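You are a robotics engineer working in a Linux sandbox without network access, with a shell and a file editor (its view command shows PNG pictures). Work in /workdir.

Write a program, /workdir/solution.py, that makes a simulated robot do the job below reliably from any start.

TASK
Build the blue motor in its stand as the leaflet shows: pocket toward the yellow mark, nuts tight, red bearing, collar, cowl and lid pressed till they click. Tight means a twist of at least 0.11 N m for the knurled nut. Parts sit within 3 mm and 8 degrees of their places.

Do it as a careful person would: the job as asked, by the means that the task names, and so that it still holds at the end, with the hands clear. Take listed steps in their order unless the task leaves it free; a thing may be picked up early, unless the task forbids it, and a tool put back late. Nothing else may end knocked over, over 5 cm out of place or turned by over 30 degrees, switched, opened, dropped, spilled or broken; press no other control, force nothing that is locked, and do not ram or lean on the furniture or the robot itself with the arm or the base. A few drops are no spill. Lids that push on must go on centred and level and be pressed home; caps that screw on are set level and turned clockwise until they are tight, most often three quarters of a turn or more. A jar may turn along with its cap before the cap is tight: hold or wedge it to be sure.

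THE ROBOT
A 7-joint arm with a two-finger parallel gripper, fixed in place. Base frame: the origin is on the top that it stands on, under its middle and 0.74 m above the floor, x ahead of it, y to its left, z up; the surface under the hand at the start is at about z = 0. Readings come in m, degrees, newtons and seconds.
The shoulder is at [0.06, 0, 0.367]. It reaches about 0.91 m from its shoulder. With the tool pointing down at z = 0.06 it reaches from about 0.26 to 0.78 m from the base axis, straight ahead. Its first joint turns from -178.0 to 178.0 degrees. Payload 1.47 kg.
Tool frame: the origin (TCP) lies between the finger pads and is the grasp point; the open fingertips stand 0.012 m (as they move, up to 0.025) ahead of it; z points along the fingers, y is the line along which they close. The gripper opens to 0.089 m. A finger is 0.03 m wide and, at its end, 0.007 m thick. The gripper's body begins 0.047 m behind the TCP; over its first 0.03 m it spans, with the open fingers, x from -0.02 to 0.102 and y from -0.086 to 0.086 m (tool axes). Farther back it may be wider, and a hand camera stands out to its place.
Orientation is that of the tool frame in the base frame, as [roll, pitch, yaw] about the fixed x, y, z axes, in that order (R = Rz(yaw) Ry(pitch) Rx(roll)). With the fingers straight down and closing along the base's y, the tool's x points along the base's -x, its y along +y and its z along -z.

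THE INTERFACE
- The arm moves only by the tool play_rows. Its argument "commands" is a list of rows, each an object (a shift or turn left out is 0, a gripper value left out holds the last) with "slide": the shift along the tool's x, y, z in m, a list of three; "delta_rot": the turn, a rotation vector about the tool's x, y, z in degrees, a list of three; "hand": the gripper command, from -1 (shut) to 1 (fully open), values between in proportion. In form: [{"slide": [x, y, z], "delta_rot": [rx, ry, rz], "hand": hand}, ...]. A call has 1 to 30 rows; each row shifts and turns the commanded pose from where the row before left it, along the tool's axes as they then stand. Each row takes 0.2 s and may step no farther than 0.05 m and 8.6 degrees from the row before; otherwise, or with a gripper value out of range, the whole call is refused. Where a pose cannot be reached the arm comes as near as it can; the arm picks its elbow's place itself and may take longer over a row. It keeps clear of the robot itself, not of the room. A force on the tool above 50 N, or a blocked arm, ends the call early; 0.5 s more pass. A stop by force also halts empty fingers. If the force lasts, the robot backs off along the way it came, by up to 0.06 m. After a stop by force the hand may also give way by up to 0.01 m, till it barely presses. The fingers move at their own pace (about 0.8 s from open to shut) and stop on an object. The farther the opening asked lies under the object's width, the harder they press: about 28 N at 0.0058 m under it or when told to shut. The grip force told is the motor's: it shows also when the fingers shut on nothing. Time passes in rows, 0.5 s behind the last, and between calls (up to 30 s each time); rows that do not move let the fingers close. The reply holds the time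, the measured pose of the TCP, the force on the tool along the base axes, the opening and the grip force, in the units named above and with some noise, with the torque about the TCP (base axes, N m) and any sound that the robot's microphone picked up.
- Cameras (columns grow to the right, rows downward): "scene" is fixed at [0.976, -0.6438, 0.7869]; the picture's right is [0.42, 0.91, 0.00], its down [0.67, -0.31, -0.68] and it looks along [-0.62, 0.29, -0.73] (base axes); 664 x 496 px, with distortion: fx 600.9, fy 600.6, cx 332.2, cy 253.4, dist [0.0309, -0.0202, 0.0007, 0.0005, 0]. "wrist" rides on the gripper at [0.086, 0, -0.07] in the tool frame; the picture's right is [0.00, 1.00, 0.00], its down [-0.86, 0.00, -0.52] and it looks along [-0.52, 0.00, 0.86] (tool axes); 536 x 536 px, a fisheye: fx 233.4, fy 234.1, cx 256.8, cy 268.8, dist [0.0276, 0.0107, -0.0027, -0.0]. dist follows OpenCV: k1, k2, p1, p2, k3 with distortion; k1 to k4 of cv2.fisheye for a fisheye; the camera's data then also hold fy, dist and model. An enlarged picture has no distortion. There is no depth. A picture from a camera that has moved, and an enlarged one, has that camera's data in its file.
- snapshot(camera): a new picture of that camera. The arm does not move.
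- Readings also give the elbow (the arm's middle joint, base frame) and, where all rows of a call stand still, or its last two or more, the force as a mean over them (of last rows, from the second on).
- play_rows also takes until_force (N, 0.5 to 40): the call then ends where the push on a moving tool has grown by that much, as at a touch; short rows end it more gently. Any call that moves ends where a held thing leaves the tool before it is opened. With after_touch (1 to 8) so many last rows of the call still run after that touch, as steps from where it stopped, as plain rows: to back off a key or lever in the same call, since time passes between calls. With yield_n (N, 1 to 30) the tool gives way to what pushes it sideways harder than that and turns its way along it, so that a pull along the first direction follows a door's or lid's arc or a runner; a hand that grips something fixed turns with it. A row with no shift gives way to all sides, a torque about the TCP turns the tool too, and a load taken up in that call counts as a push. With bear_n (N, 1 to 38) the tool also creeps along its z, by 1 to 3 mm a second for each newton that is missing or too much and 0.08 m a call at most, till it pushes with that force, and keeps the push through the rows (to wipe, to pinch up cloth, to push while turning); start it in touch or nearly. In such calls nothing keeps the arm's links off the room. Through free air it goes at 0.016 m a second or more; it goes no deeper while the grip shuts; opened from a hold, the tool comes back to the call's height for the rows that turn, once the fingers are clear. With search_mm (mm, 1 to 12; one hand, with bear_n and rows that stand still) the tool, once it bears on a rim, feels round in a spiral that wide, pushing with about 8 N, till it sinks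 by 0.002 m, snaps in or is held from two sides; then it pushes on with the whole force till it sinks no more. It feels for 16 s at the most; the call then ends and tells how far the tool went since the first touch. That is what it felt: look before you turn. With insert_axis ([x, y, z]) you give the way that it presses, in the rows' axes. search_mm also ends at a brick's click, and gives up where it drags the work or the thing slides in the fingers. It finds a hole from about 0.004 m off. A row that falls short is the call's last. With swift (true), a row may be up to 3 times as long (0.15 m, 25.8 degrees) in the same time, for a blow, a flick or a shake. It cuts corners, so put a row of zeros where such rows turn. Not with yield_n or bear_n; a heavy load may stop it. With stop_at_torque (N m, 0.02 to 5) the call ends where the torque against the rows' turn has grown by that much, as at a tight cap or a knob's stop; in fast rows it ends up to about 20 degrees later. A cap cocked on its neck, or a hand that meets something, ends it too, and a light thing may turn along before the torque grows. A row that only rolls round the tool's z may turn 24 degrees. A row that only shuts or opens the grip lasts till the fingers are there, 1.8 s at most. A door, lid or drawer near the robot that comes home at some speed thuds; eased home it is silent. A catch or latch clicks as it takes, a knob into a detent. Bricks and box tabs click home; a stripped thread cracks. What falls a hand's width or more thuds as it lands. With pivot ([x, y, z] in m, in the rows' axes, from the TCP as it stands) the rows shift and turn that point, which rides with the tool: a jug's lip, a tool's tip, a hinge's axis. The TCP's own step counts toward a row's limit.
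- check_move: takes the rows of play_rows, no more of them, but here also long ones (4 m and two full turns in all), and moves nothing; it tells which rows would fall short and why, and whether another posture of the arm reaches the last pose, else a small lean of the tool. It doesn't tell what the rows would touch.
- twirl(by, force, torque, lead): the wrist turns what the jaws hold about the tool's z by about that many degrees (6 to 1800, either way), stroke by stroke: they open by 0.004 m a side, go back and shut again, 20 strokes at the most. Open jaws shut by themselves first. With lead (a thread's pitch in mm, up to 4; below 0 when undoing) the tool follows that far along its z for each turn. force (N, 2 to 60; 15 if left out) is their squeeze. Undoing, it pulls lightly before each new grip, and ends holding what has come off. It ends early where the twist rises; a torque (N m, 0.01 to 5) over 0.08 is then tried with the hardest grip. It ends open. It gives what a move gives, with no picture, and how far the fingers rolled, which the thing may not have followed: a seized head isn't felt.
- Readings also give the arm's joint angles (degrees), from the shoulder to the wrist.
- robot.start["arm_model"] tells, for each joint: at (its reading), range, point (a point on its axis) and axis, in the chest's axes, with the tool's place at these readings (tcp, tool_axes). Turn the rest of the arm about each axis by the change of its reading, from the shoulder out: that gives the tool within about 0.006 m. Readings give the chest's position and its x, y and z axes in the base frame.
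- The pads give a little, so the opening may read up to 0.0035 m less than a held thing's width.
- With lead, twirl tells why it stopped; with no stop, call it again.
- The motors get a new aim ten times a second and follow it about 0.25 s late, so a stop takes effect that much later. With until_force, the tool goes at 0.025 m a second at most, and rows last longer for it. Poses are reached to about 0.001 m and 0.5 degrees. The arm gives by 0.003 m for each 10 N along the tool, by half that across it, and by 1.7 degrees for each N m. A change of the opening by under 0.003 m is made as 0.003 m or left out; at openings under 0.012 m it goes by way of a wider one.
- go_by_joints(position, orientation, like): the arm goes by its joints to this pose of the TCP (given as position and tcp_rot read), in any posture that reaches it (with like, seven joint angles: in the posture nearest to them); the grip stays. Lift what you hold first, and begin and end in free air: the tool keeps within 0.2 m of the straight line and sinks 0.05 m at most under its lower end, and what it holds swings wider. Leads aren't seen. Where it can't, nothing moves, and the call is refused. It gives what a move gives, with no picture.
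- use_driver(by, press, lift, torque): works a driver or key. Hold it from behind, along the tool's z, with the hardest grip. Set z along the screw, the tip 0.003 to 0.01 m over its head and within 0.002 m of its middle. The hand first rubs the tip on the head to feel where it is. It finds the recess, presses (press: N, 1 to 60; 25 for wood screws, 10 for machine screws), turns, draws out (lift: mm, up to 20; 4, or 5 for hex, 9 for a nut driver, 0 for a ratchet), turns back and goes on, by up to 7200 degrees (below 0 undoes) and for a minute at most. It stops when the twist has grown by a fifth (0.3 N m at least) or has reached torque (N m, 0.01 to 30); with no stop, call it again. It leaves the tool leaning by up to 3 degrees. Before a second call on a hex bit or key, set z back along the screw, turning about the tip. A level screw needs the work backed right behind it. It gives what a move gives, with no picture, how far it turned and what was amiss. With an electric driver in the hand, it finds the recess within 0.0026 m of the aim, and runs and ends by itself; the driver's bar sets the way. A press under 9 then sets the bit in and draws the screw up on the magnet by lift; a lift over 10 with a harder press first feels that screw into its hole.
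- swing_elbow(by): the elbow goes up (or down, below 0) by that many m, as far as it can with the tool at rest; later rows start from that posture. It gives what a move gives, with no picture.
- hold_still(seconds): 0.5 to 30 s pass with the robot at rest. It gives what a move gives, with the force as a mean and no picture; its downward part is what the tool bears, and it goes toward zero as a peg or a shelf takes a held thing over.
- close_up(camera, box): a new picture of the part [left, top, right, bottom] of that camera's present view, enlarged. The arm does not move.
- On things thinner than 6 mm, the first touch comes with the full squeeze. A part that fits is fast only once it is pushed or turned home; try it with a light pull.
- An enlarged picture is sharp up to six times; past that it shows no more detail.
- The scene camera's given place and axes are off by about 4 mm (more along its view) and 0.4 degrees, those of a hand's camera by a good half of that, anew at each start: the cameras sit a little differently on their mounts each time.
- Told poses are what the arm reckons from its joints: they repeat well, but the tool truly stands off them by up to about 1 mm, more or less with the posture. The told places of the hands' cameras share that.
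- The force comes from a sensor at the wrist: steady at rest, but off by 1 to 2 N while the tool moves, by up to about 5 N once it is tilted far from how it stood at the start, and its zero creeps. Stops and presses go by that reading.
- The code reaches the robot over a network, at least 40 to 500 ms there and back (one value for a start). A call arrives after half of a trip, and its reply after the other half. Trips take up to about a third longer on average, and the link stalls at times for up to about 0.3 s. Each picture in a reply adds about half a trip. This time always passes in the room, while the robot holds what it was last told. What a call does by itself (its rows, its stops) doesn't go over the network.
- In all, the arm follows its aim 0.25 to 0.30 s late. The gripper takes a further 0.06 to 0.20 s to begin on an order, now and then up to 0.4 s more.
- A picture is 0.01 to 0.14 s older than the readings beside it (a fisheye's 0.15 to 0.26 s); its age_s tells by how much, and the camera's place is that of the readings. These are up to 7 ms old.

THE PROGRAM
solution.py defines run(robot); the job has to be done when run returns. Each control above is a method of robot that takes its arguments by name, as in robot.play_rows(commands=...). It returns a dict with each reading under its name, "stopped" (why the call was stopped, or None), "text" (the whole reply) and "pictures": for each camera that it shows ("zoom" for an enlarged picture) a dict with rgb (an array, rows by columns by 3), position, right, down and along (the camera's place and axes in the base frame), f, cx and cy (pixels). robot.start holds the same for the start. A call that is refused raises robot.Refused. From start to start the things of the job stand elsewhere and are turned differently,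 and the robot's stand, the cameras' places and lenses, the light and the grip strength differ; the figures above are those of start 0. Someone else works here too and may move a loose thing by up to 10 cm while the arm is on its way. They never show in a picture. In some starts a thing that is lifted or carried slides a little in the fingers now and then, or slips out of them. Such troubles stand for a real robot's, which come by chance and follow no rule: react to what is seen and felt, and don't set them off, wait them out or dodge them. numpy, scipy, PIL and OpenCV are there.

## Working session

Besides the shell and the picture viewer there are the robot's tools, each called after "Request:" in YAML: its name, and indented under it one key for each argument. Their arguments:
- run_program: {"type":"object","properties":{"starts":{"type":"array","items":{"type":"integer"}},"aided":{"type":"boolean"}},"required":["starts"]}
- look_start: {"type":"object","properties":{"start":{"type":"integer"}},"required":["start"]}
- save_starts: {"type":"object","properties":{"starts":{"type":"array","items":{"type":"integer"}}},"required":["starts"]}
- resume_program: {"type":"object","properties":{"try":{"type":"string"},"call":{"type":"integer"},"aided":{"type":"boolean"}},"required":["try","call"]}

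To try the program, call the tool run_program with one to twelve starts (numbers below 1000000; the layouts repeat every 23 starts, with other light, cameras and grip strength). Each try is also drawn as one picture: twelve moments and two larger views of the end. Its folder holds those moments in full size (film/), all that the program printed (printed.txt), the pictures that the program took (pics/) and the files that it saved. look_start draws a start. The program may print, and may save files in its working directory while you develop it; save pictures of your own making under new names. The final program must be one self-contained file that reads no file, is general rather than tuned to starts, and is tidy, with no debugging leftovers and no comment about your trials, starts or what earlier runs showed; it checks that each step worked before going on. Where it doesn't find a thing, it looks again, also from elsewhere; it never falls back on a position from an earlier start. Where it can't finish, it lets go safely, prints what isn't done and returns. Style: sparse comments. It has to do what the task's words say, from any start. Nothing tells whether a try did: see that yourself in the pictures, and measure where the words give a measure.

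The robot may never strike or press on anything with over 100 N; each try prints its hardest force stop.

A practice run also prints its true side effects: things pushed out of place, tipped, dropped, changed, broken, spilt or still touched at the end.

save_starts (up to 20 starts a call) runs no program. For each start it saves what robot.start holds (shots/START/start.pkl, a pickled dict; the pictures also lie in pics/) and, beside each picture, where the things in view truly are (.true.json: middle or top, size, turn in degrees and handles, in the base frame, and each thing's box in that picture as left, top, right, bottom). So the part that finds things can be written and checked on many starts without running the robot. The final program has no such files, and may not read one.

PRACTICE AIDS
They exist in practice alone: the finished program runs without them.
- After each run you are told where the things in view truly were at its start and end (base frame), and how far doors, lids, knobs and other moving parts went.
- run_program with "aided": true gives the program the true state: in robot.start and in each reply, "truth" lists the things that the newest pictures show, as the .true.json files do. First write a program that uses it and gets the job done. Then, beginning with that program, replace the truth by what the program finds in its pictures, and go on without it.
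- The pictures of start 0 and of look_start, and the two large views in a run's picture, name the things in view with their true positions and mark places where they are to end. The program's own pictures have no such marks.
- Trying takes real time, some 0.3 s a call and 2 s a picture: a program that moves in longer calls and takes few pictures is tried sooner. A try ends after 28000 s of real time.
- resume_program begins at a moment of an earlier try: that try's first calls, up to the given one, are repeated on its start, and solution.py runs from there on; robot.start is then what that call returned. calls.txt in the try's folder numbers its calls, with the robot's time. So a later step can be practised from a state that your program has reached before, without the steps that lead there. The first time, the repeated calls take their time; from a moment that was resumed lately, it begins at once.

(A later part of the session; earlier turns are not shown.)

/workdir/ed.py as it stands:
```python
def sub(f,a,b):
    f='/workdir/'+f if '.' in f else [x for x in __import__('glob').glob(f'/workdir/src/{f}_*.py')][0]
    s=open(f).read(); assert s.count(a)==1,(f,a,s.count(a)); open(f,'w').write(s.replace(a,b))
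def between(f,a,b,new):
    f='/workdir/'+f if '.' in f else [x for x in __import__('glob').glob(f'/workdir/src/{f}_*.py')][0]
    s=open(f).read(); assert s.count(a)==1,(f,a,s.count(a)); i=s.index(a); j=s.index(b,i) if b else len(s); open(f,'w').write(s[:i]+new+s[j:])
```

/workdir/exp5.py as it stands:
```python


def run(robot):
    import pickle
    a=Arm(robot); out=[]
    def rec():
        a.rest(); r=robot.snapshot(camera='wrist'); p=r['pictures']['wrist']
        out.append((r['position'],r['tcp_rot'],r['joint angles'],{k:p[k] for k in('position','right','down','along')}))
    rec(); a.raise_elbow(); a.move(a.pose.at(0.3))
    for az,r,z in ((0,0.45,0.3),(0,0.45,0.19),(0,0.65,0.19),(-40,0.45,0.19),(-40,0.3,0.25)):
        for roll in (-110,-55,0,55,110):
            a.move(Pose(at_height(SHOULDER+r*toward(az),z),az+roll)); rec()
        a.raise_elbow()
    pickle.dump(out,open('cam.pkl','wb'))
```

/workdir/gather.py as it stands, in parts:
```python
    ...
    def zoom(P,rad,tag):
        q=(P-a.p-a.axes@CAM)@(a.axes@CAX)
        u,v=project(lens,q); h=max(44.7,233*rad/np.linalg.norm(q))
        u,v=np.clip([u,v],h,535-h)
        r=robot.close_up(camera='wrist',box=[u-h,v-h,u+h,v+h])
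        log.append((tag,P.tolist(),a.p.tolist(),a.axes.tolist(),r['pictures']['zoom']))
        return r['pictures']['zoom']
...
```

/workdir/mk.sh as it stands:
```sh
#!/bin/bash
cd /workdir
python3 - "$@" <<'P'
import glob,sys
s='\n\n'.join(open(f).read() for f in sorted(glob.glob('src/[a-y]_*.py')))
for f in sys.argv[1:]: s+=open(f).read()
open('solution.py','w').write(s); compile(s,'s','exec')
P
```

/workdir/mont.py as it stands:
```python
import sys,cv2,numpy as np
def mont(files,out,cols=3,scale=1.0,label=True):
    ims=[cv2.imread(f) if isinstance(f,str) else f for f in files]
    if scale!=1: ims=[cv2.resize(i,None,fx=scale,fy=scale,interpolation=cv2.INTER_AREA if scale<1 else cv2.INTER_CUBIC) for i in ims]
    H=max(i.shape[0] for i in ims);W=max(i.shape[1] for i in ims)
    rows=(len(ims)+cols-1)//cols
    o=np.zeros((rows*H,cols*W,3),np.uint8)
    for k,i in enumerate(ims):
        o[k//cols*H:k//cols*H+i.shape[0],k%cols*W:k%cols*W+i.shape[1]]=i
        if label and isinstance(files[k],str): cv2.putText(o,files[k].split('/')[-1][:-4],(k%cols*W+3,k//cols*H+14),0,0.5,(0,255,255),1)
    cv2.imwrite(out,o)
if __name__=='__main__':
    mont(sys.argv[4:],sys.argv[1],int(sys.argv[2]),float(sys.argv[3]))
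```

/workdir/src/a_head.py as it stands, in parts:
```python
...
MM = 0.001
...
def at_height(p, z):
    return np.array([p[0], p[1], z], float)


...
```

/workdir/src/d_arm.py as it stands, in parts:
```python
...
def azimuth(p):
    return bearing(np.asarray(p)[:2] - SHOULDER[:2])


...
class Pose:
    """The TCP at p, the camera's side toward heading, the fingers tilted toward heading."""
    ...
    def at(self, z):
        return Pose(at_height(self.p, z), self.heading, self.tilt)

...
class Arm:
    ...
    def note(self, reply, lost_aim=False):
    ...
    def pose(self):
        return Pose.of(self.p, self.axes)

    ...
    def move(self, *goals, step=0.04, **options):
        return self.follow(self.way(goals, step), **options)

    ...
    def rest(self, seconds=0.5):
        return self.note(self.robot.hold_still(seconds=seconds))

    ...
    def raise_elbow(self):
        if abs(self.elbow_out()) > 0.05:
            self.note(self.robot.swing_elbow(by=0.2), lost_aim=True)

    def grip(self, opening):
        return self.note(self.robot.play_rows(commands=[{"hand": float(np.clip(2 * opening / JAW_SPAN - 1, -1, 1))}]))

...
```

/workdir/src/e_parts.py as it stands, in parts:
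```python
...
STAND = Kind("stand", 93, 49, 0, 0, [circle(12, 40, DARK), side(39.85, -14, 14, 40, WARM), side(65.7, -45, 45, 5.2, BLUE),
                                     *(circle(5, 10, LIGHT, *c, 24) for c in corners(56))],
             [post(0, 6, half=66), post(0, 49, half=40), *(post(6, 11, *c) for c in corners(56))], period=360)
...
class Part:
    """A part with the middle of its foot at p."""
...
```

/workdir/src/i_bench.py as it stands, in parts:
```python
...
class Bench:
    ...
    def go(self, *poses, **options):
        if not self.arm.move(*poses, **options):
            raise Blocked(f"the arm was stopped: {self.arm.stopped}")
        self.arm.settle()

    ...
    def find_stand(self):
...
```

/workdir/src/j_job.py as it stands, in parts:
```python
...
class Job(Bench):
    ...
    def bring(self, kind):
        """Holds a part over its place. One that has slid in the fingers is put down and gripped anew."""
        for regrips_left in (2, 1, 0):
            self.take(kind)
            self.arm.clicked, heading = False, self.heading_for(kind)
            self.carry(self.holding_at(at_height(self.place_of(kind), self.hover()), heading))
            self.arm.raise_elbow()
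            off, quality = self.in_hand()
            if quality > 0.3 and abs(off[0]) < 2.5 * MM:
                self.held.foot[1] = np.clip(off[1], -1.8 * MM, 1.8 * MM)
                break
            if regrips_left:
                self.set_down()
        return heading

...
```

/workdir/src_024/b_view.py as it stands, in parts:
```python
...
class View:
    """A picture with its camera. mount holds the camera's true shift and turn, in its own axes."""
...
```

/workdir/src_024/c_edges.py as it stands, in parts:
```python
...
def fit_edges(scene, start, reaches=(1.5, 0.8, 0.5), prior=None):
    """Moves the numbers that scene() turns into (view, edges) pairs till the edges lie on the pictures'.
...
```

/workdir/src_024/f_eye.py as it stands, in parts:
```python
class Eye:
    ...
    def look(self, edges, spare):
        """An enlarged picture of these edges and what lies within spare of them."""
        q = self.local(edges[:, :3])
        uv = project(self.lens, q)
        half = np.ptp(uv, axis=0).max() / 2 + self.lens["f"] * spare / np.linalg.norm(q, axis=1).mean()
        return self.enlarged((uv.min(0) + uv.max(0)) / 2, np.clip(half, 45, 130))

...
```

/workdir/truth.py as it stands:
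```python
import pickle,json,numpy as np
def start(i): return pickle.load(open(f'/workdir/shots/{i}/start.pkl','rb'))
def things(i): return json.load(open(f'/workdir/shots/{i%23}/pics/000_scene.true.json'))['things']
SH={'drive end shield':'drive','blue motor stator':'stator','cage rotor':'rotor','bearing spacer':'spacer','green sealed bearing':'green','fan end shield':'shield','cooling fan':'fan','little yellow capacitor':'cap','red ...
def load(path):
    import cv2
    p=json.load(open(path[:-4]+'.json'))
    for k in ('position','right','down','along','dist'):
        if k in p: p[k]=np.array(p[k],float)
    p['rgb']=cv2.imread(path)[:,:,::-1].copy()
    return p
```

```bash
cd /workdir && python3 - <<'P'
from ed import *
sub('exp5.py',"a.rest(); r=robot.snapshot(camera='wrist'); p=r['pictures']['wrist']","r=a.rest(); p=robot.snapshot(camera='wrist')['pictures']['wrist']")
P
./mk.sh exp5.py; python3 -c "
import pickle,glob
for i in sorted(int(x.split('/')[1]) for x in glob.glob('shots/*')):
    s=pickle.load(open(f'shots/{i}/start.pkl','rb'));print(i,s['position'],s['joint angles'])" | head -50
```

```text
0 [0.4168, -0.2012, 0.3545] [-60.9, -14.3, 28.9, 125.4, 7.5, 67.4, 144.3]
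1 [0.3865, 0.1325, 0.3651] [70.1, -32.7, -39.4, 133.3, -20.9, 74.2, -138.6]
2 [0.3267, 0.1431, 0.3574] [57.6, -38.1, -23.6, 142.3, -14.9, 74.0, -137.1]
3 [0.0083, -0.4456, 0.3339] [-98.7, -4.1, 2.0, 120.5, 0.1, 63.7, 83.2]
4 [0.4669, 0.2591, 0.2619] [9.1, 7.2, 24.0, 120.2, -3.6, 53.3, -144.8]
5 [0.0991, -0.4125, 0.2683] [-87.8, -6.3, 3.2, 134.1, 0.4, 52.1, 95.1]
6 [0.3048, 0.3804, 0.321] [50.5, -2.8, 6.6, 121.1, 0.4, 61.6, -123.1]
7 [0.4512, -0.1621, 0.3348] [-58.2, -10.8, 33.7, 125.2, 6.6, 64.0, 152.0]
8 [0.1169, 0.3405, 0.2777] [74.0, -20.9, 6.3, 146.2, 2.7, 54.6, -101.7]
9 [0.4451, -0.1273, 0.2929] [-106.4, -51.9, 71.9, 129.4, 49.9, 78.3, 122.2]
10 [0.2975, -0.2083, 0.2961] [-46.7, -28.8, 5.1, 149.0, 2.8, 59.7, 136.2]
11 [0.4575, 0.0694, 0.3453] [91.3, -42.5, -64.9, 125.2, -38.5, 79.0, -137.7]
12 [0.2816, 0.299, 0.3203] [44.8, -18.5, 8.0, 136.6, 2.9, 61.7, -129.0]
13 [0.2266, -0.321, 0.2976] [-66.7, -19.0, 3.9, 141.2, 1.5, 57.8, 116.2]
14 [0.3032, -0.3069, 0.3401] [-57.4, -15.4, 5.3, 130.6, 1.5, 64.8, 127.1]
15 [0.4578, 0.0693, 0.3608] [92.0, -43.3, -63.7, 123.0, -38.4, 81.9, -137.3]
16 [0.2815, -0.4087, 0.2572] [-59.5, 3.9, -2.0, 124.5, 0.2, 51.7, 118.3]
17 [0.3631, 0.1288, 0.3373] [55.7, -32.0, -28.0, 141.1, -15.5, 68.7, -142.7]
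18 [0.0581, 0.3636, 0.3404] [83.4, -21.1, 6.2, 135.5, 2.4, 65.6, -91.9]
19 [0.1574, 0.4539, 0.3563] [71.9, -2.0, 5.9, 114.4, 0.2, 67.7, -102.3]
20 [0.4875, -0.2187, 0.2656] [-25.4, 5.9, -1.7, 120.4, 0.2, 53.7, 152.6]
21 [0.0631, -0.3652, 0.3191] [-95.4, -19.7, 5.3, 138.0, 2.0, 61.7, 88.7]
22 [0.2445, 0.2921, 0.3359] [50.0, -24.8, 6.8, 139.2, 3.1, 65.4, -125.1]
23 [0.0896, -0.3863, 0.274] [-90.1, -12.0, 4.4, 138.9, 1.1, 53.0, 93.3]
24 [0.2378, 0.3838, 0.3249] [58.5, -8.6, 6.3, 126.6, 1.1, 61.9, -115.7]
25 [0.4539, -0.0895, 0.3303] [-101.5, -53.9, 67.2, 125.6, 48.4, 85.0, 127.3]
26 [-0.0858, -0.4116, 0.3277] [-112.5, -6.1, 2.9, 123.6, 0.3, 62.5, 70.2]
27 [0.4851, 0.223, 0.2776] [7.5, 5.4, 20.7, 119.4, -2.3, 55.5, -150.6]
28 [0.4679, -0.2244, 0.3374] [-26.1, -1.1, -2.7, 116.5, -0.1, 64.6, 151.2]
29 [0.452, -0.1006, 0.3597] [-99.8, -47.5, 64.4, 122.6, 41.9, 84.5, 130.0]
30 [0.3721, 0.1016, 0.3449] [70.6, -40.9, -42.5, 139.3, -27.3, 75.0, -136.5]
31 [0.4624, -0.013, 0.2769] [78.9, -36.9, -72.5, 133.1, -39.1, 65.5, -151.0]
32 [0.4633, 0.0056, 0.2638] [83.8, -38.6, -75.2, 133.8, -41.8, 64.7, -146.6]
33 [-0.017, -0.3696, 0.3558] [-108.0, -18.9, 5.6, 131.1, 1.9, 67.7, 76.5]
34 [0.3424, 0.1209, 0.3148] [55.8, -36.6, -28.6, 147.5, -18.1, 66.6, -140.4]
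35 [0.454, 0.0895, 0.3368] [92.5, -39.6, -65.4, 126.4, -36.7, 76.0, -136.5]
36 [0.2661, -0.3218, 0.3522] [-63.4, -17.9, 5.4, 130.9, 1.8, 66.9, 121.1]
37 [0.2445, -0.3389, 0.2594] [-65.6, -10.8, 4.1, 140.3, 1.0, 50.5, 117.8]
38 [0.484, -0.2261, 0.2648] [-29.3, 6.0, 1.3, 120.6, -0.2, 53.3, 152.1]
39 [0.4595, -0.0583, 0.342] [-96.0, -52.1, 66.0, 124.5, 46.3, 85.2, 133.0]
40 [0.2456, 0.3631, 0.3422] [55.1, -12.4, 7.2, 127.4, 1.7, 64.9, -118.4]
41 [0.2096, 0.4913, 0.3316] [67.2, 8.2, 6.3, 106.3, -1.0, 65.5, -106.2]
42 [0.1582, 0.3316, 0.2981] [66.7, -22.5, 6.4, 143.9, 2.8, 58.5, -108.9]
```

Request:
run_program:
  starts: [56]
  aided: true

```text
start 56: the program ran to its end; ended at 97 s after 80 calls; force stops 5, the hardest at 67 N; side effects: none; picture: runs/029_start56/film.png
truly, at the start (base frame, m): drive end shield middle [0.244, -0.387, 0.04], turned 150.0 degrees; blue motor stator middle [0.127, -0.331, 0.025], turned -87.0 degrees; cage rotor middle [0.426, -0.212, 0.064], turned -37.0 degrees; bearing spacer middle [0.404, -0.508, 0.004], turned 40.0 degrees; green sealed bearing middle [0.434, -0.474, 0.004], turned 70.0 degrees; fan end shield middle [0.658, -0.528, 0.009], turned 62.0 degrees; cooling fan middle [0.543, -0.607, 0.006], turned -75.0 degrees; little yellow capacitor middle [0.402, -0.404, 0.022], turned 146.0 degrees; red sealed bearing middle [0.343, -0.175, 0.004], turned 92.0 degrees; knurled nut middle [0.295, -0.154, 0.007], turned -138.0 degrees; knurled nut middle [0.397, -0.256, 0.007], turned 45.0 degrees; knurled nut middle [0.193, -0.264, 0.007], turned -47.0 degrees; knurled nut middle [0.286, -0.456, 0.007], turned -57.0 degrees; fan collar middle [0.579, -0.408, 0.004], turned 63.0 degrees; blue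 fan cowl middle [0.32, -0.52, 0.018], turned 79.0 degrees; pocket lid middle [0.232, -0.286, 0.009], turned 153.0 degrees
truly, at the end (base frame, m): drive end shield middle [0.244, -0.387, 0.04], turned 150.0 degrees; blue motor stator middle [0.127, -0.331, 0.025], turned -87.0 degrees; cage rotor middle [0.426, -0.212, 0.064], turned -37.0 degrees; bearing spacer middle [0.404, -0.508, 0.004], turned 40.0 degrees; green sealed bearing middle [0.434, -0.474, 0.004], turned 70.0 degrees; fan end shield middle [0.658, -0.528, 0.009], turned 62.0 degrees; cooling fan middle [0.543, -0.607, 0.006], turned -75.0 degrees; little yellow capacitor middle [0.402, -0.404, 0.022], turned 146.0 degrees; red sealed bearing middle [0.343, -0.175, 0.004], turned 92.0 degrees; knurled nut middle [0.295, -0.154, 0.007], turned -138.0 degrees; knurled nut middle [0.397, -0.256, 0.007], turned 45.0 degrees; knurled nut middle [0.193, -0.264, 0.007], turned -47.0 degrees; knurled nut middle [0.286, -0.456, 0.007], turned -57.0 degrees; fan collar middle [0.579, -0.408, 0.004], turned 63.0 degrees; blue fan cowl middle [0.32, -0.52, 0.018], turned 79.0 degrees; pocket lid middle [0.232, -0.286, 0.009], turned 153.0 degrees
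```

```bash
cd /workdir && cat > t21.py <<'P'
from dev import *
D=pickle.load(open('runs/029_start56/cam.pkl','rb'))
R=np.array([Rotation.from_euler('xyz',d[1],degrees=True).as_matrix() for d in D]); P=np.array([d[0] for d in D]); C=np.array([d[3]['position'] for d in D])
A=np.concatenate([np.hstack([r,np.eye(3)]) for r in R]); b=(C-P).ravel()*1000
x=np.linalg.lstsq(np.vstack([A,[[0,0,0,0,0,1]]]),np.r_[b,0],rcond=None)[0]; print(x); res=(b-A@x).reshape(-1,3)
for d,r,p,c,e in list(zip(D,R,P,C,res))[:26:2]:
    ax=np.array([d[3][k] for k in('right','down','along')]).T
    print(p,((c-p)@r*1000).round(1),e.round(1),(r.T@ax)[:,2].round(4),np.round(d[2]))
print(res.std(0))
P
python3 t21.py; cat start0/pics/000_wrist.json | head -c 900
```

```text
[ 85.647  -0.108 -70.785  -0.736  -1.144   0.027]
[ 0.24  -0.446  0.261] [ 86.4  -1.5 -70.6] [-0.  -0.3 -0.2] [-0.517  0.001  0.856] [-64.   6.  -4. 121.   1.  53. 112.]
[ 0.51  -0.001  0.3  ] [ 86.1   1.2 -71.1] [-0.1  0.   0.2] [-0.516  0.001  0.857] [-24.  -2.  23. 124.   1.  58.  54.]
[ 0.51  -0.001  0.3  ] [ 84.4  -0.1 -70.9] [0.1 0.1 0.1] [-0.518  0.     0.855] [-20.  -2.  19. 124.   1.  58. -56.]
[ 0.51  -0.     0.191] [ 87.1  -0.  -70.9] [ 0.2 -0.2  0.1] [-0.516  0.002  0.857] [ -9.   8.   9. 132.  -2.  40. 111.]
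[ 0.51  -0.001  0.192] [ 84.9   1.  -70.5] [-0.   0.  -0.3] [-0.517  0.001  0.856] [-22.   9.  22. 132.  -5.  40.   3.]
[ 0.51  -0.001  0.192] [ 84.9  -1.  -70.5] [ 0.1  0.1 -0.3] [-0.518  0.     0.856] [ -30.   10.   30.  131.   -7.   41. -105.]
[ 0.582 -0.02   0.187] [ 84.6   0.6 -70.9] [0.  0.1 0.1] [-0.518  0.001  0.855] [-20.  20.  18. 117.  -7.  43. -20.]
[ 0.612 -0.048  0.186] [ 84.9   0.4 -70.5] [ 0.3  0.3 -0.3] [-0.519  0.001  0.855] [-22.  25.  17. 110.  -8.  44. -27.]
[ 0.405 -0.289  0.192] [ 86.9  -0.9 -70.7] [ 0.1 -0.1 -0.1] [-0.516  0.002  0.856] [-19.   9. -21. 132.   4.  40. 107.]
[ 0.405 -0.289  0.192] [ 85.8   1.2 -70.8] [ 0.1  0.1 -0. ] [-0.517  0.002  0.856] [-27.   8. -13. 131.   2.  41.  -2.]
[ 0.405 -0.289  0.192] [ 84.   -0.4 -71. ] [-0.1 -0.3  0.2] [-0.518  0.002  0.856] [ -35.    8.   -4.  132.    0.   40. -110.]
[ 0.29  -0.193  0.252] [ 86.9   0.5 -71. ] [-0.  -0.1  0.2] [-0.516  0.002  0.856] [-40. -28.   1. 157.  -0.  52.  55.]
[ 0.29  -0.193  0.252] [ 84.7   0.7 -70.7] [ 0.1  0.1 -0.1] [-0.518  0.002  0.856] [-21. -30. -19. 156. -12.  53. -45.]
[0.131 0.155 0.193]
{"position": [0.3294, -0.2013, 0.4253], "right": [-0.0004, 1.0, 0.0009], "down": [0.8555, -0.0002, 0.5179], "along": [0.5179, 0.0009, -0.8555], "f": 233.4, "cx": 256.8, "cy": 268.8, "fy": 234.1, "dist": [0.0276, 0.0107, -0.0027, -0.0], "model": "fisheye", "age_s": 0.233}
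```

```bash
cd /workdir && python3 - <<'P'
from ed import *
sub('d','''    def grip(self, opening):''','''    def go_by_joints(self, goal):
        """To goal, in the posture that has the elbow up."""
        orientation = Rotation.from_matrix(goal.axes).as_euler("xyz", degrees=True)
        like = [azimuth(goal.p), 0, 0, 120, 0, 60, -goal.roll]
        self.note(self.robot.go_by_joints(position=goal.p.tolist(), orientation=orientation.tolist(), like=like), lost_aim=True)

    def grip(self, opening):''')
sub('i','''            arm.raise_elbow()
            self.go(arm.pose.at(0.36), Pose(top.p, az + np.clip(arm.pose.roll, -120, 120)), top)
            arm.raise_elbow()
''','''            arm.move(arm.pose.at(0.4))
            arm.go_by_joints(top.at(0.4))
            self.go(top)
''')
P
cat > exp6.py <<'P'


def run(robot):
    import pickle
    job=Job(robot); out=[]; look=job.eye.look
    def rec(e,s):
        v=look(e,s); r=job.arm.reply; p=robot.snapshot(camera='wrist')['pictures']['wrist']
        out.append((job.arm.p,job.arm.axes,r['joint angles'],{k:p[k] for k in('position','right','down','along')},v.picture)); return v
    job.eye.look=rec
    job.find_stand()
    print(out[0][2])
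    pickle.dump((job.stand,job.yaw,job.eye.gain,out),open('cam.pkl','wb'))
P
./mk.sh exp6.py
```

```text
(no output)
```

Request:
run_program:
  starts: [55,56,25,31,35,26,19]
  aided: true

```text
start 55: the program crashed; ended at 28 s after 35 calls; force stops 0; side effects: none; picture: runs/030_start55/film.png
truly, at the start (base frame, m): drive end shield middle [0.209, -0.246, 0.04], turned 144.0 degrees; blue motor stator middle [0.38, -0.263, 0.025], turned -180.0 degrees; cage rotor middle [0.471, -0.282, 0.064], turned 0.0 degrees; bearing spacer middle [0.637, -0.255, 0.004], turned -103.0 degrees; green sealed bearing middle [0.456, -0.209, 0.004], turned 103.0 degrees; fan end shield middle [0.766, -0.27, 0.009], turned 53.0 degrees; cooling fan middle [0.825, -0.042, 0.006], turned 162.0 degrees; little yellow capacitor middle [0.311, -0.146, 0.022], turned 3.0 degrees; red sealed bearing middle [0.49, 0.025, 0.004], turned -6.0 degrees; knurled nut middle [0.347, 0.06, 0.007], turned 54.0 degrees; knurled nut middle [0.495, -0.214, 0.007], turned 86.0 degrees; knurled nut middle [0.398, -0.106, 0.007], turned -119.0 degrees; knurled nut middle [0.606, -0.308, 0.007], turned 160.0 degrees; fan collar middle [0.548, -0.28, 0.004], turned -3.0 degrees; blue fan cowl middle [0.631, -0.183, 0.018], turned 176.0 degrees; pocket lid middle [0.399, 0.003, 0.009], turned 43.0 degrees
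truly, at the end (base frame, m): drive end shield middle [0.209, -0.246, 0.04], turned 144.0 degrees; blue motor stator middle [0.38, -0.263, 0.025], turned -180.0 degrees; cage rotor middle [0.471, -0.282, 0.064], turned 0.0 degrees; bearing spacer middle [0.637, -0.255, 0.004], turned -103.0 degrees; green sealed bearing middle [0.456, -0.209, 0.004], turned 103.0 degrees; fan end shield middle [0.766, -0.27, 0.009], turned 53.0 degrees; cooling fan middle [0.825, -0.042, 0.006], turned 162.0 degrees; little yellow capacitor middle [0.311, -0.146, 0.022], turned 3.0 degrees; red sealed bearing middle [0.49, 0.025, 0.004], turned -6.0 degrees; knurled nut middle [0.347, 0.06, 0.007], turned 54.0 degrees; knurled nut middle [0.495, -0.214, 0.007], turned 86.0 degrees; knurled nut middle [0.398, -0.106, 0.007], turned -119.0 degrees; knurled nut middle [0.606, -0.308, 0.007], turned 160.0 degrees; fan collar middle [0.548, -0.28, 0.004], turned -3.0 degrees; blue fan cowl middle [0.631, -0.183, 0.018], turned 176.0 degrees; pocket lid middle [0.399, 0.003, 0.009], turned 43.0 degrees
Traceback (most recent call last):
  File "solution.py", line 1461, in run
    job.find_stand()
    ~~~~~~~~~~~~~~^^
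  File "solution.py", line 938, in find_stand
    raise Trouble("the stand was not found")
<run_path>.Trouble: the stand was not found

start 56: the program ran to its end; ended at 29 s after 31 calls; force stops 0; side effects: none; picture: runs/030_start56/film.png
truly, at the start (base frame, m): drive end shield middle [0.244, -0.387, 0.04], turned 150.0 degrees; blue motor stator middle [0.127, -0.331, 0.025], turned -87.0 degrees; cage rotor middle [0.426, -0.212, 0.064], turned -37.0 degrees; bearing spacer middle [0.404, -0.508, 0.004], turned 40.0 degrees; green sealed bearing middle [0.434, -0.474, 0.004], turned 70.0 degrees; fan end shield middle [0.658, -0.528, 0.009], turned 62.0 degrees; cooling fan middle [0.543, -0.607, 0.006], turned -75.0 degrees; little yellow capacitor middle [0.402, -0.404, 0.022], turned 146.0 degrees; red sealed bearing middle [0.343, -0.175, 0.004], turned 92.0 degrees; knurled nut middle [0.295, -0.154, 0.007], turned -138.0 degrees; knurled nut middle [0.397, -0.256, 0.007], turned 45.0 degrees; knurled nut middle [0.193, -0.264, 0.007], turned -47.0 degrees; knurled nut middle [0.286, -0.456, 0.007], turned -57.0 degrees; fan collar middle [0.579, -0.408, 0.004], turned 63.0 degrees; blue fan cowl middle [0.32, -0.52, 0.018], turned 79.0 degrees; pocket lid middle [0.232, -0.286, 0.009], turned 153.0 degrees
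truly, at the end (base frame, m): drive end shield middle [0.244, -0.387, 0.04], turned 150.0 degrees; blue motor stator middle [0.127, -0.331, 0.025], turned -87.0 degrees; cage rotor middle [0.426, -0.212, 0.064], turned -37.0 degrees; bearing spacer middle [0.404, -0.508, 0.004], turned 40.0 degrees; green sealed bearing middle [0.434, -0.474, 0.004], turned 70.0 degrees; fan end shield middle [0.658, -0.528, 0.009], turned 62.0 degrees; cooling fan middle [0.543, -0.607, 0.006], turned -75.0 degrees; little yellow capacitor middle [0.402, -0.404, 0.022], turned 146.0 degrees; red sealed bearing middle [0.343, -0.175, 0.004], turned 92.0 degrees; knurled nut middle [0.295, -0.154, 0.007], turned -138.0 degrees; knurled nut middle [0.397, -0.256, 0.007], turned 45.0 degrees; knurled nut middle [0.193, -0.264, 0.007], turned -47.0 degrees; knurled nut middle [0.286, -0.456, 0.007], turned -57.0 degrees; fan collar middle [0.579, -0.408, 0.004], turned 63.0 degrees; blue fan cowl middle [0.32, -0.52, 0.018], turned 79.0 degrees; pocket lid middle [0.232, -0.286, 0.009], turned 153.0 degrees
[-45.8, -29.9, -1.7, 139.0, -1.1, 71.3, 0.8]

start 25: the program ran to its end; ended at 30 s after 31 calls; force stops 0; side effects: none; picture: runs/030_start25/film.png
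truly, at the start (base frame, m): drive end shield middle [0.271, -0.004, 0.04], turned -160.0 degrees; blue motor stator middle [0.427, 0.263, 0.025], turned -92.0 degrees; cage rotor middle [0.541, -0.052, 0.064], turned 136.0 degrees; bearing spacer middle [0.552, 0.05, 0.004], turned -159.0 degrees; green sealed bearing middle [0.795, 0.095, 0.004], turned 133.0 degrees; fan end shield middle [0.875, 0.134, 0.009], turned -105.0 degrees; cooling fan middle [0.809, -0.026, 0.006], turned 105.0 degrees; little yellow capacitor middle [0.429, 0.144, 0.022], turned 42.0 degrees; red sealed bearing middle [0.624, 0.238, 0.004], turned 63.0 degrees; knurled nut middle [0.272, 0.204, 0.007], turned -53.0 degrees; knurled nut middle [0.35, -0.049, 0.007], turned 79.0 degrees; knurled nut middle [0.712, -0.06, 0.007], turned -102.0 degrees; knurled nut middle [0.461, 0.024, 0.007], turned 55.0 degrees; fan collar middle [0.789, 0.051, 0.004], turned 69.0 degrees; blue fan cowl middle [0.655, 0.021, 0.018], turned 153.0 degrees; pocket lid middle [0.292, 0.137, 0.009], turned -21.0 degrees
truly, at the end (base frame, m): drive end shield middle [0.271, -0.004, 0.04], turned -160.0 degrees; blue motor stator middle [0.427, 0.263, 0.025], turned -92.0 degrees; cage rotor middle [0.541, -0.052, 0.064], turned 136.0 degrees; bearing spacer middle [0.552, 0.05, 0.004], turned -159.0 degrees; green sealed bearing middle [0.795, 0.095, 0.004], turned 133.0 degrees; fan end shield middle [0.875, 0.134, 0.009], turned -105.0 degrees; cooling fan middle [0.809, -0.026, 0.006], turned 105.0 degrees; little yellow capacitor middle [0.429, 0.144, 0.022], turned 42.0 degrees; red sealed bearing middle [0.624, 0.238, 0.004], turned 63.0 degrees; knurled nut middle [0.272, 0.204, 0.007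], turned -53.0 degrees; knurled nut middle [0.35, -0.049, 0.007], turned 79.0 degrees; knurled nut middle [0.712, -0.06, 0.007], turned -102.0 degrees; knurled nut middle [0.461, 0.024, 0.007], turned 55.0 degrees; fan collar middle [0.789, 0.051, 0.004], turned 69.0 degrees; blue fan cowl middle [0.655, 0.021, 0.018], turned 153.0 degrees; pocket lid middle [0.292, 0.137, 0.009], turned -21.0 degrees
[12.6, -11.4, 1.2, 123.6, 0.6, 67.7, -0.5]

start 31: the program ran to its end; ended at 31 s after 31 calls; force stops 0; side effects: none; picture: runs/030_start31/film.png
truly, at the start (base frame, m): drive end shield middle [0.396, 0.126, 0.04], turned 43.0 degrees; blue motor stator middle [0.198, 0.176, 0.025], turned 68.0 degrees; cage rotor middle [0.401, 0.499, 0.064], turned 63.0 degrees; bearing spacer middle [0.67, 0.298, 0.004], turned -70.0 degrees; green sealed bearing middle [0.599, 0.426, 0.004], turned -166.0 degrees; fan end shield middle [0.474, 0.197, 0.009], turned -23.0 degrees; cooling fan middle [0.542, 0.376, 0.006], turned -177.0 degrees; little yellow capacitor middle [0.208, 0.304, 0.022], turned 92.0 degrees; red sealed bearing middle [0.278, 0.043, 0.004], turned -148.0 degrees; knurled nut middle [0.354, 0.228, 0.007], turned 41.0 degrees; knurled nut middle [0.609, 0.236, 0.007], turned -26.0 degrees; knurled nut middle [0.516, 0.125, 0.007], turned -120.0 degrees; knurled nut middle [0.279, 0.426, 0.007], turned -46.0 degrees; fan collar middle [0.355, 0.388, 0.004], turned -142.0 degrees; blue fan cowl middle [0.741, 0.41, 0.018], turned 131.0 degrees; pocket lid middle [0.283, 0.303, 0.009], turned 71.0 degrees
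truly, at the end (base frame, m): drive end shield middle [0.396, 0.126, 0.04], turned 43.0 degrees; blue motor stator middle [0.198, 0.176, 0.025], turned 68.0 degrees; cage rotor middle [0.401, 0.499, 0.064], turned 63.0 degrees; bearing spacer middle [0.67, 0.298, 0.004], turned -70.0 degrees; green sealed bearing middle [0.599, 0.426, 0.004], turned -166.0 degrees; fan end shield middle [0.474, 0.197, 0.009], turned -23.0 degrees; cooling fan middle [0.542, 0.376, 0.006], turned -177.0 degrees; little yellow capacitor middle [0.208, 0.304, 0.022], turned 92.0 degrees; red sealed bearing middle [0.278, 0.043, 0.004], turned -148.0 degrees; knurled nut middle [0.354, 0.228, 0.007], turned 41.0 degrees; knurled nut middle [0.609, 0.236, 0.007], turned -26.0 degrees; knurled nut middle [0.516, 0.125, 0.007], turned -120.0 degrees; knurled nut middle [0.279, 0.426, 0.007], turned -46.0 degrees; fan collar middle [0.355, 0.388, 0.004], turned -142.0 degrees; blue fan cowl middle [0.741, 0.41, 0.018], turned 131.0 degrees; pocket lid middle [0.283, 0.303, 0.009], turned 71.0 degrees
[44.8, -10.3, -2.9, 122.5, -0.7, 67.5, 0.4]

start 35: the program ran to its end; ended at 32 s after 32 calls; force stops 0; side effects: none; picture: runs/030_start35/film.png
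truly, at the start (base frame, m): drive end shield middle [0.335, 0.336, 0.04], turned 43.0 degrees; blue motor stator middle [0.227, 0.241, 0.025], turned -38.0 degrees; cage rotor middle [0.437, 0.685, 0.064], turned 29.0 degrees; bearing spacer middle [0.471, 0.49, 0.004], turned 1.0 degrees; green sealed bearing middle [0.236, 0.6, 0.004], turned -132.0 degrees; fan end shield middle [0.415, 0.376, 0.009], turned -52.0 degrees; cooling fan middle [0.602, 0.531, 0.006], turned -44.0 degrees; little yellow capacitor middle [0.031, 0.434, 0.022], turned 10.0 degrees; red sealed bearing middle [0.392, 0.537, 0.004], turned 11.0 degrees; knurled nut middle [0.178, 0.505, 0.007], turned -173.0 degrees; knurled nut middle [0.57, 0.485, 0.007], turned 62.0 degrees; knurled nut middle [0.19, 0.319, 0.007], turned 35.0 degrees; knurled nut middle [0.242, 0.39, 0.007], turned 160.0 degrees; fan collar middle [0.461, 0.339, 0.004], turned 142.0 degrees; blue fan cowl middle [0.532, 0.58, 0.018], turned 146.0 degrees; pocket lid middle [0.176, 0.372, 0.009], turned 101.0 degrees
truly, at the end (base frame, m): drive end shield middle [0.335, 0.336, 0.04], turned 43.0 degrees; blue motor stator middle [0.227, 0.241, 0.025], turned -38.0 degrees; cage rotor middle [0.437, 0.685, 0.064], turned 29.0 degrees; bearing spacer middle [0.471, 0.49, 0.004], turned 1.0 degrees; green sealed bearing middle [0.236, 0.6, 0.004], turned -132.0 degrees; fan end shield middle [0.415, 0.376, 0.009], turned -52.0 degrees; cooling fan middle [0.602, 0.531, 0.006], turned -44.0 degrees; little yellow capacitor middle [0.031, 0.434, 0.022], turned 10.0 degrees; red sealed bearing middle [0.392, 0.537, 0.004], turned 11.0 degrees; knurled nut middle [0.178, 0.505, 0.007], turned -173.0 degrees;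 knurled nut middle [0.57, 0.485, 0.007], turned 62.0 degrees; knurled nut middle [0.19, 0.319, 0.007], turned 35.0 degrees; knurled nut middle [0.242, 0.39, 0.007], turned 160.0 degrees; fan collar middle [0.461, 0.339, 0.004], turned 142.0 degrees; blue fan cowl middle [0.532, 0.58, 0.018], turned 146.0 degrees; pocket lid middle [0.176, 0.372, 0.009], turned 101.0 degrees
[67.0, -7.0, -4.0, 119.2, -0.6, 67.8, 0.3]

start 26: the program ran to its end; ended at 27 s after 31 calls; force stops 0; side effects: none; picture: runs/030_start26/film.png
truly, at the start (base frame, m): drive end shield middle [-0.007, -0.348, 0.04], turned -79.0 degrees; blue motor stator middle [0.091, -0.186, 0.025], turned 123.0 degrees; cage rotor middle [0.373, -0.364, 0.064], turned -163.0 degrees; bearing spacer middle [0.209, -0.302, 0.004], turned 49.0 degrees; green sealed bearing middle [0.228, -0.342, 0.004], turned 50.0 degrees; fan end shield middle [0.209, -0.636, 0.009], turned -132.0 degrees; cooling fan middle [0.237, -0.543, 0.006], turned 37.0 degrees; little yellow capacitor middle [0.167, -0.233, 0.022], turned 4.0 degrees; red sealed bearing middle [0.135, -0.556, 0.004], turned 114.0 degrees; knurled nut middle [0.019, -0.527, 0.007], turned -86.0 degrees; knurled nut middle [0.103, -0.514, 0.007], turned -41.0 degrees; knurled nut middle [0.452, -0.7, 0.007], turned 25.0 degrees; knurled nut middle [0.104, -0.596, 0.007], turned -151.0 degrees; fan collar middle [0.268, -0.323, 0.004], turned 144.0 degrees; blue fan cowl middle [0.408, -0.595, 0.018], turned 55.0 degrees; pocket lid middle [0.244, -0.255, 0.009], turned 65.0 degrees
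truly, at the end (base frame, m): drive end shield middle [-0.007, -0.348, 0.04], turned -79.0 degrees; blue motor stator middle [0.091, -0.186, 0.025], turned 123.0 degrees; cage rotor middle [0.373, -0.364, 0.064], turned -163.0 degrees; bearing spacer middle [0.209, -0.302, 0.004], turned 49.0 degrees; green sealed bearing middle [0.228, -0.342, 0.004], turned 50.0 degrees; fan end shield middle [0.209, -0.636, 0.009], turned -132.0 degrees; cooling fan middle [0.237, -0.543, 0.006], turned 37.0 degrees; little yellow capacitor middle [0.167, -0.233, 0.022], turned 4.0 degrees; red sealed bearing middle [0.135, -0.556, 0.004], turned 114.0 degrees; knurled nut middle [0.019, -0.527, 0.007], turned -86.0 degrees; knurled nut middle [0.103, -0.514, 0.007], turned -41.0 degrees; knurled nut middle [0.452, -0.7, 0.007], turned 25.0 degrees; knurled nut middle [0.104, -0.596, 0.007], turned -151.0 degrees; fan collar middle [0.268, -0.323, 0.004], turned 144.0 degrees; blue fan cowl middle [0.408, -0.595, 0.018], turned 55.0 degrees; pocket lid middle [0.244, -0.255, 0.009], turned 65.0 degrees
[-74.8, -27.1, -2.1, 137.2, -0.6, 69.8, 0.8]

start 19: the program ran to its end; ended at 35 s after 31 calls; force stops 0; side effects: none; picture: runs/030_start19/film.png
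truly, at the start (base frame, m): drive end shield middle [0.484, 0.125, 0.04], turned 119.0 degrees; blue motor stator middle [0.369, 0.22, 0.025], turned -130.0 degrees; cage rotor middle [0.643, 0.571, 0.064], turned 169.0 degrees; bearing spacer middle [0.409, 0.349, 0.004], turned -150.0 degrees; green sealed bearing middle [0.62, 0.405, 0.004], turned -30.0 degrees; fan end shield middle [0.609, 0.24, 0.009], turned -117.0 degrees; cooling fan middle [0.464, 0.518, 0.006], turned -23.0 degrees; little yellow capacitor middle [0.395, 0.452, 0.022], turned 100.0 degrees; red sealed bearing middle [0.377, 0.401, 0.004], turned -106.0 degrees; knurled nut middle [0.44, 0.254, 0.007], turned 146.0 degrees; knurled nut middle [0.731, 0.277, 0.007], turned -77.0 degrees; knurled nut middle [0.385, 0.298, 0.007], turned 36.0 degrees; knurled nut middle [0.685, 0.26, 0.007], turned 69.0 degrees; fan collar middle [0.672, 0.392, 0.004], turned 60.0 degrees; blue fan cowl middle [0.712, 0.522, 0.018], turned -19.0 degrees; pocket lid middle [0.368, 0.083, 0.009], turned -45.0 degrees
truly, at the end (base frame, m): drive end shield middle [0.484, 0.125, 0.04], turned 119.0 degrees; blue motor stator middle [0.369, 0.22, 0.025], turned -130.0 degrees; cage rotor middle [0.643, 0.571, 0.064], turned 169.0 degrees; bearing spacer middle [0.409, 0.349, 0.004], turned -150.0 degrees; green sealed bearing middle [0.62, 0.405, 0.004], turned -30.0 degrees; fan end shield middle [0.609, 0.24, 0.009], turned -117.0 degrees; cooling fan middle [0.464, 0.518, 0.006], turned -23.0 degrees; little yellow capacitor middle [0.395, 0.452, 0.022], turned 100.0 degrees; red sealed bearing middle [0.377, 0.401, 0.004], turned -106.0 degrees; knurled nut middle [0.44, 0.254, 0.007], turned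 146.0 degrees; knurled nut middle [0.731, 0.277, 0.007], turned -77.0 degrees; knurled nut middle [0.385, 0.298, 0.007], turned 36.0 degrees; knurled nut middle [0.685, 0.26, 0.007], turned 69.0 degrees; fan collar middle [0.672, 0.392, 0.004], turned 60.0 degrees; blue fan cowl middle [0.712, 0.522, 0.018], turned -19.0 degrees; pocket lid middle [0.368, 0.083, 0.009], turned -45.0 degrees
[45.8, -0.5, -9.5, 112.0, -0.1, 68.3, -0.1]
```

```bash
cd /workdir && python3 -c "
import cv2,glob
from mont import mont
Z=sorted(glob.glob('runs/030_start55/pics/*zoom.png'))
mont([cv2.imread('runs/030_start55/pics/000_scene.png')]+[cv2.imread(f) for f in Z[:3]],'v/a.png',4,0.55)"
cat > t22.py <<'P'
from dev import *
for s in (56,25,31,35,26,19):
    stand,yaw,gain,D=pickle.load(open(f'runs/030_start{s}/cam.pkl','rb')); D=D[-6:]
    R=np.array([d[1] for d in D]); P=np.array([d[0] for d in D]); C=np.array([d[3]['position'] for d in D]); AX=np.array([np.array([d[3][k] for k in('right','down','along')]).T for d in D])
    A=np.concatenate([np.hstack([r,np.eye(3)[:,:2]]) for r in R])
    x=np.linalg.lstsq(A,(C-P).ravel()*1000,rcond=None)[0]
    tw=np.array([Rotation.from_matrix(a@(R[0].T@AX[0]).T@r.T).as_rotvec() for a,r in zip(AX,R)])*1000
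    w=np.linalg.lstsq(A,tw.ravel(),rcond=None)[0]
    views=[View(d[4],gain) for d in D]
    def fit(free,b=np.r_[x[3:],0],om=np.r_[w[3:],0]):
        def scene(y):
            m=np.zeros(6); m[free]=y[3:]
            for v,r in zip(views,R):
                v.origin=v.picture['position']+(r@m[:3]-b)*MM
                v.axes=Rotation.from_rotvec((r@m[3:]-om)*MM).as_matrix()@np.array([v.picture[k] for k in('right','down','along')]).T
            e=Part(STAND,at_height(y*MM,0),y[2]).edges
            return [(v,e) for v in views]
        y,q=fit_edges(scene,np.r_[stand[:2]/MM,yaw,np.zeros(len(free))],(4,2.5,1.5,0.8,0.5,0.5))
        return (y[:2]-stand[:2]/MM).round(1),y[3:].round(1),round(q,3)
    print(s,'a',x[:3].round(1),'b',x[3:].round(1),'om',w[3:].round(1),'res',(tw.ravel()-A@w).std().round(2)); print('   ',fit([0,1,2,3,4,5]),fit([2,5]),'nobias',fit([0,1,2,3,4,5],np.zeros(3),np.zeros(3))[2])
P
python3 t22.py
```

```text
56 a [ 85.8  -0.  -70.8] b [-0.7 -1.2] om [-0.5  0.5] res 0.4
    (array([0.8, 1.3]), array([-1.1, -0.4,  1.2,  2.6,  1.1, -0.2]), 0.848) (array([1. , 0.8]), array([-0.2, 12.3]), 0.329) nobias 0.843
25 a [ 85.7   0.1 -70.6] b [ 0.9 -1. ] om [-1.  -0.2] res 0.46
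    (array([-1. ,  1.3]), array([-2.3, -0.7, -0.6, -1.5, -1.7,  2.2]), 0.807) (array([-0.4,  0.5]), array([-4.4,  2.6]), 0.206) nobias 0.795
31 a [ 85.6  -0.  -70.8] b [-0.1 -1. ] om [ 0.1 -0.1] res 0.2
    (array([0., 1.]), array([-1.3, -1. ,  3.7,  0.6, -1.8,  0.7]), 0.791) (array([0.7, 0.8]), array([ 1.3, 14.1]), 0.225) nobias 0.79
35 a [ 85.6  -0.  -70.8] b [1.1 0.6] om [0.6 0.1] res 0.55
    (array([-1.1, -0.7]), array([-1.8,  0.5, -0.4, -0.7, -2. ,  1.5]), 0.871) (array([-1. , -0.1]), array([ -3.6, -11.6]), 0.216) nobias 0.873
26 a [ 85.6   0.  -71. ] b [ 1.1 -1.1] om [-2.3  0.3] res 0.29
    (array([-1. ,  1.6]), array([-1.2, -0.4, -2.2, -1.3,  2.4, -6.4]), 0.858) (array([-1.1,  1.4]), array([-2.7, -5. ]), 0.495) nobias 0.838
19 a [ 85.6   0.1 -70.8] b [ 1.3 -0.8] om [-0.7  1.3] res 0.31
    (array([-1.,  1.]), array([ 0.2,  3.4,  3.1, -1.5, -3.8,  4.5]), 0.846) (array([-0.9,  1.2]), array([  1.9, -40.4]), 0.312) nobias 0.848
```

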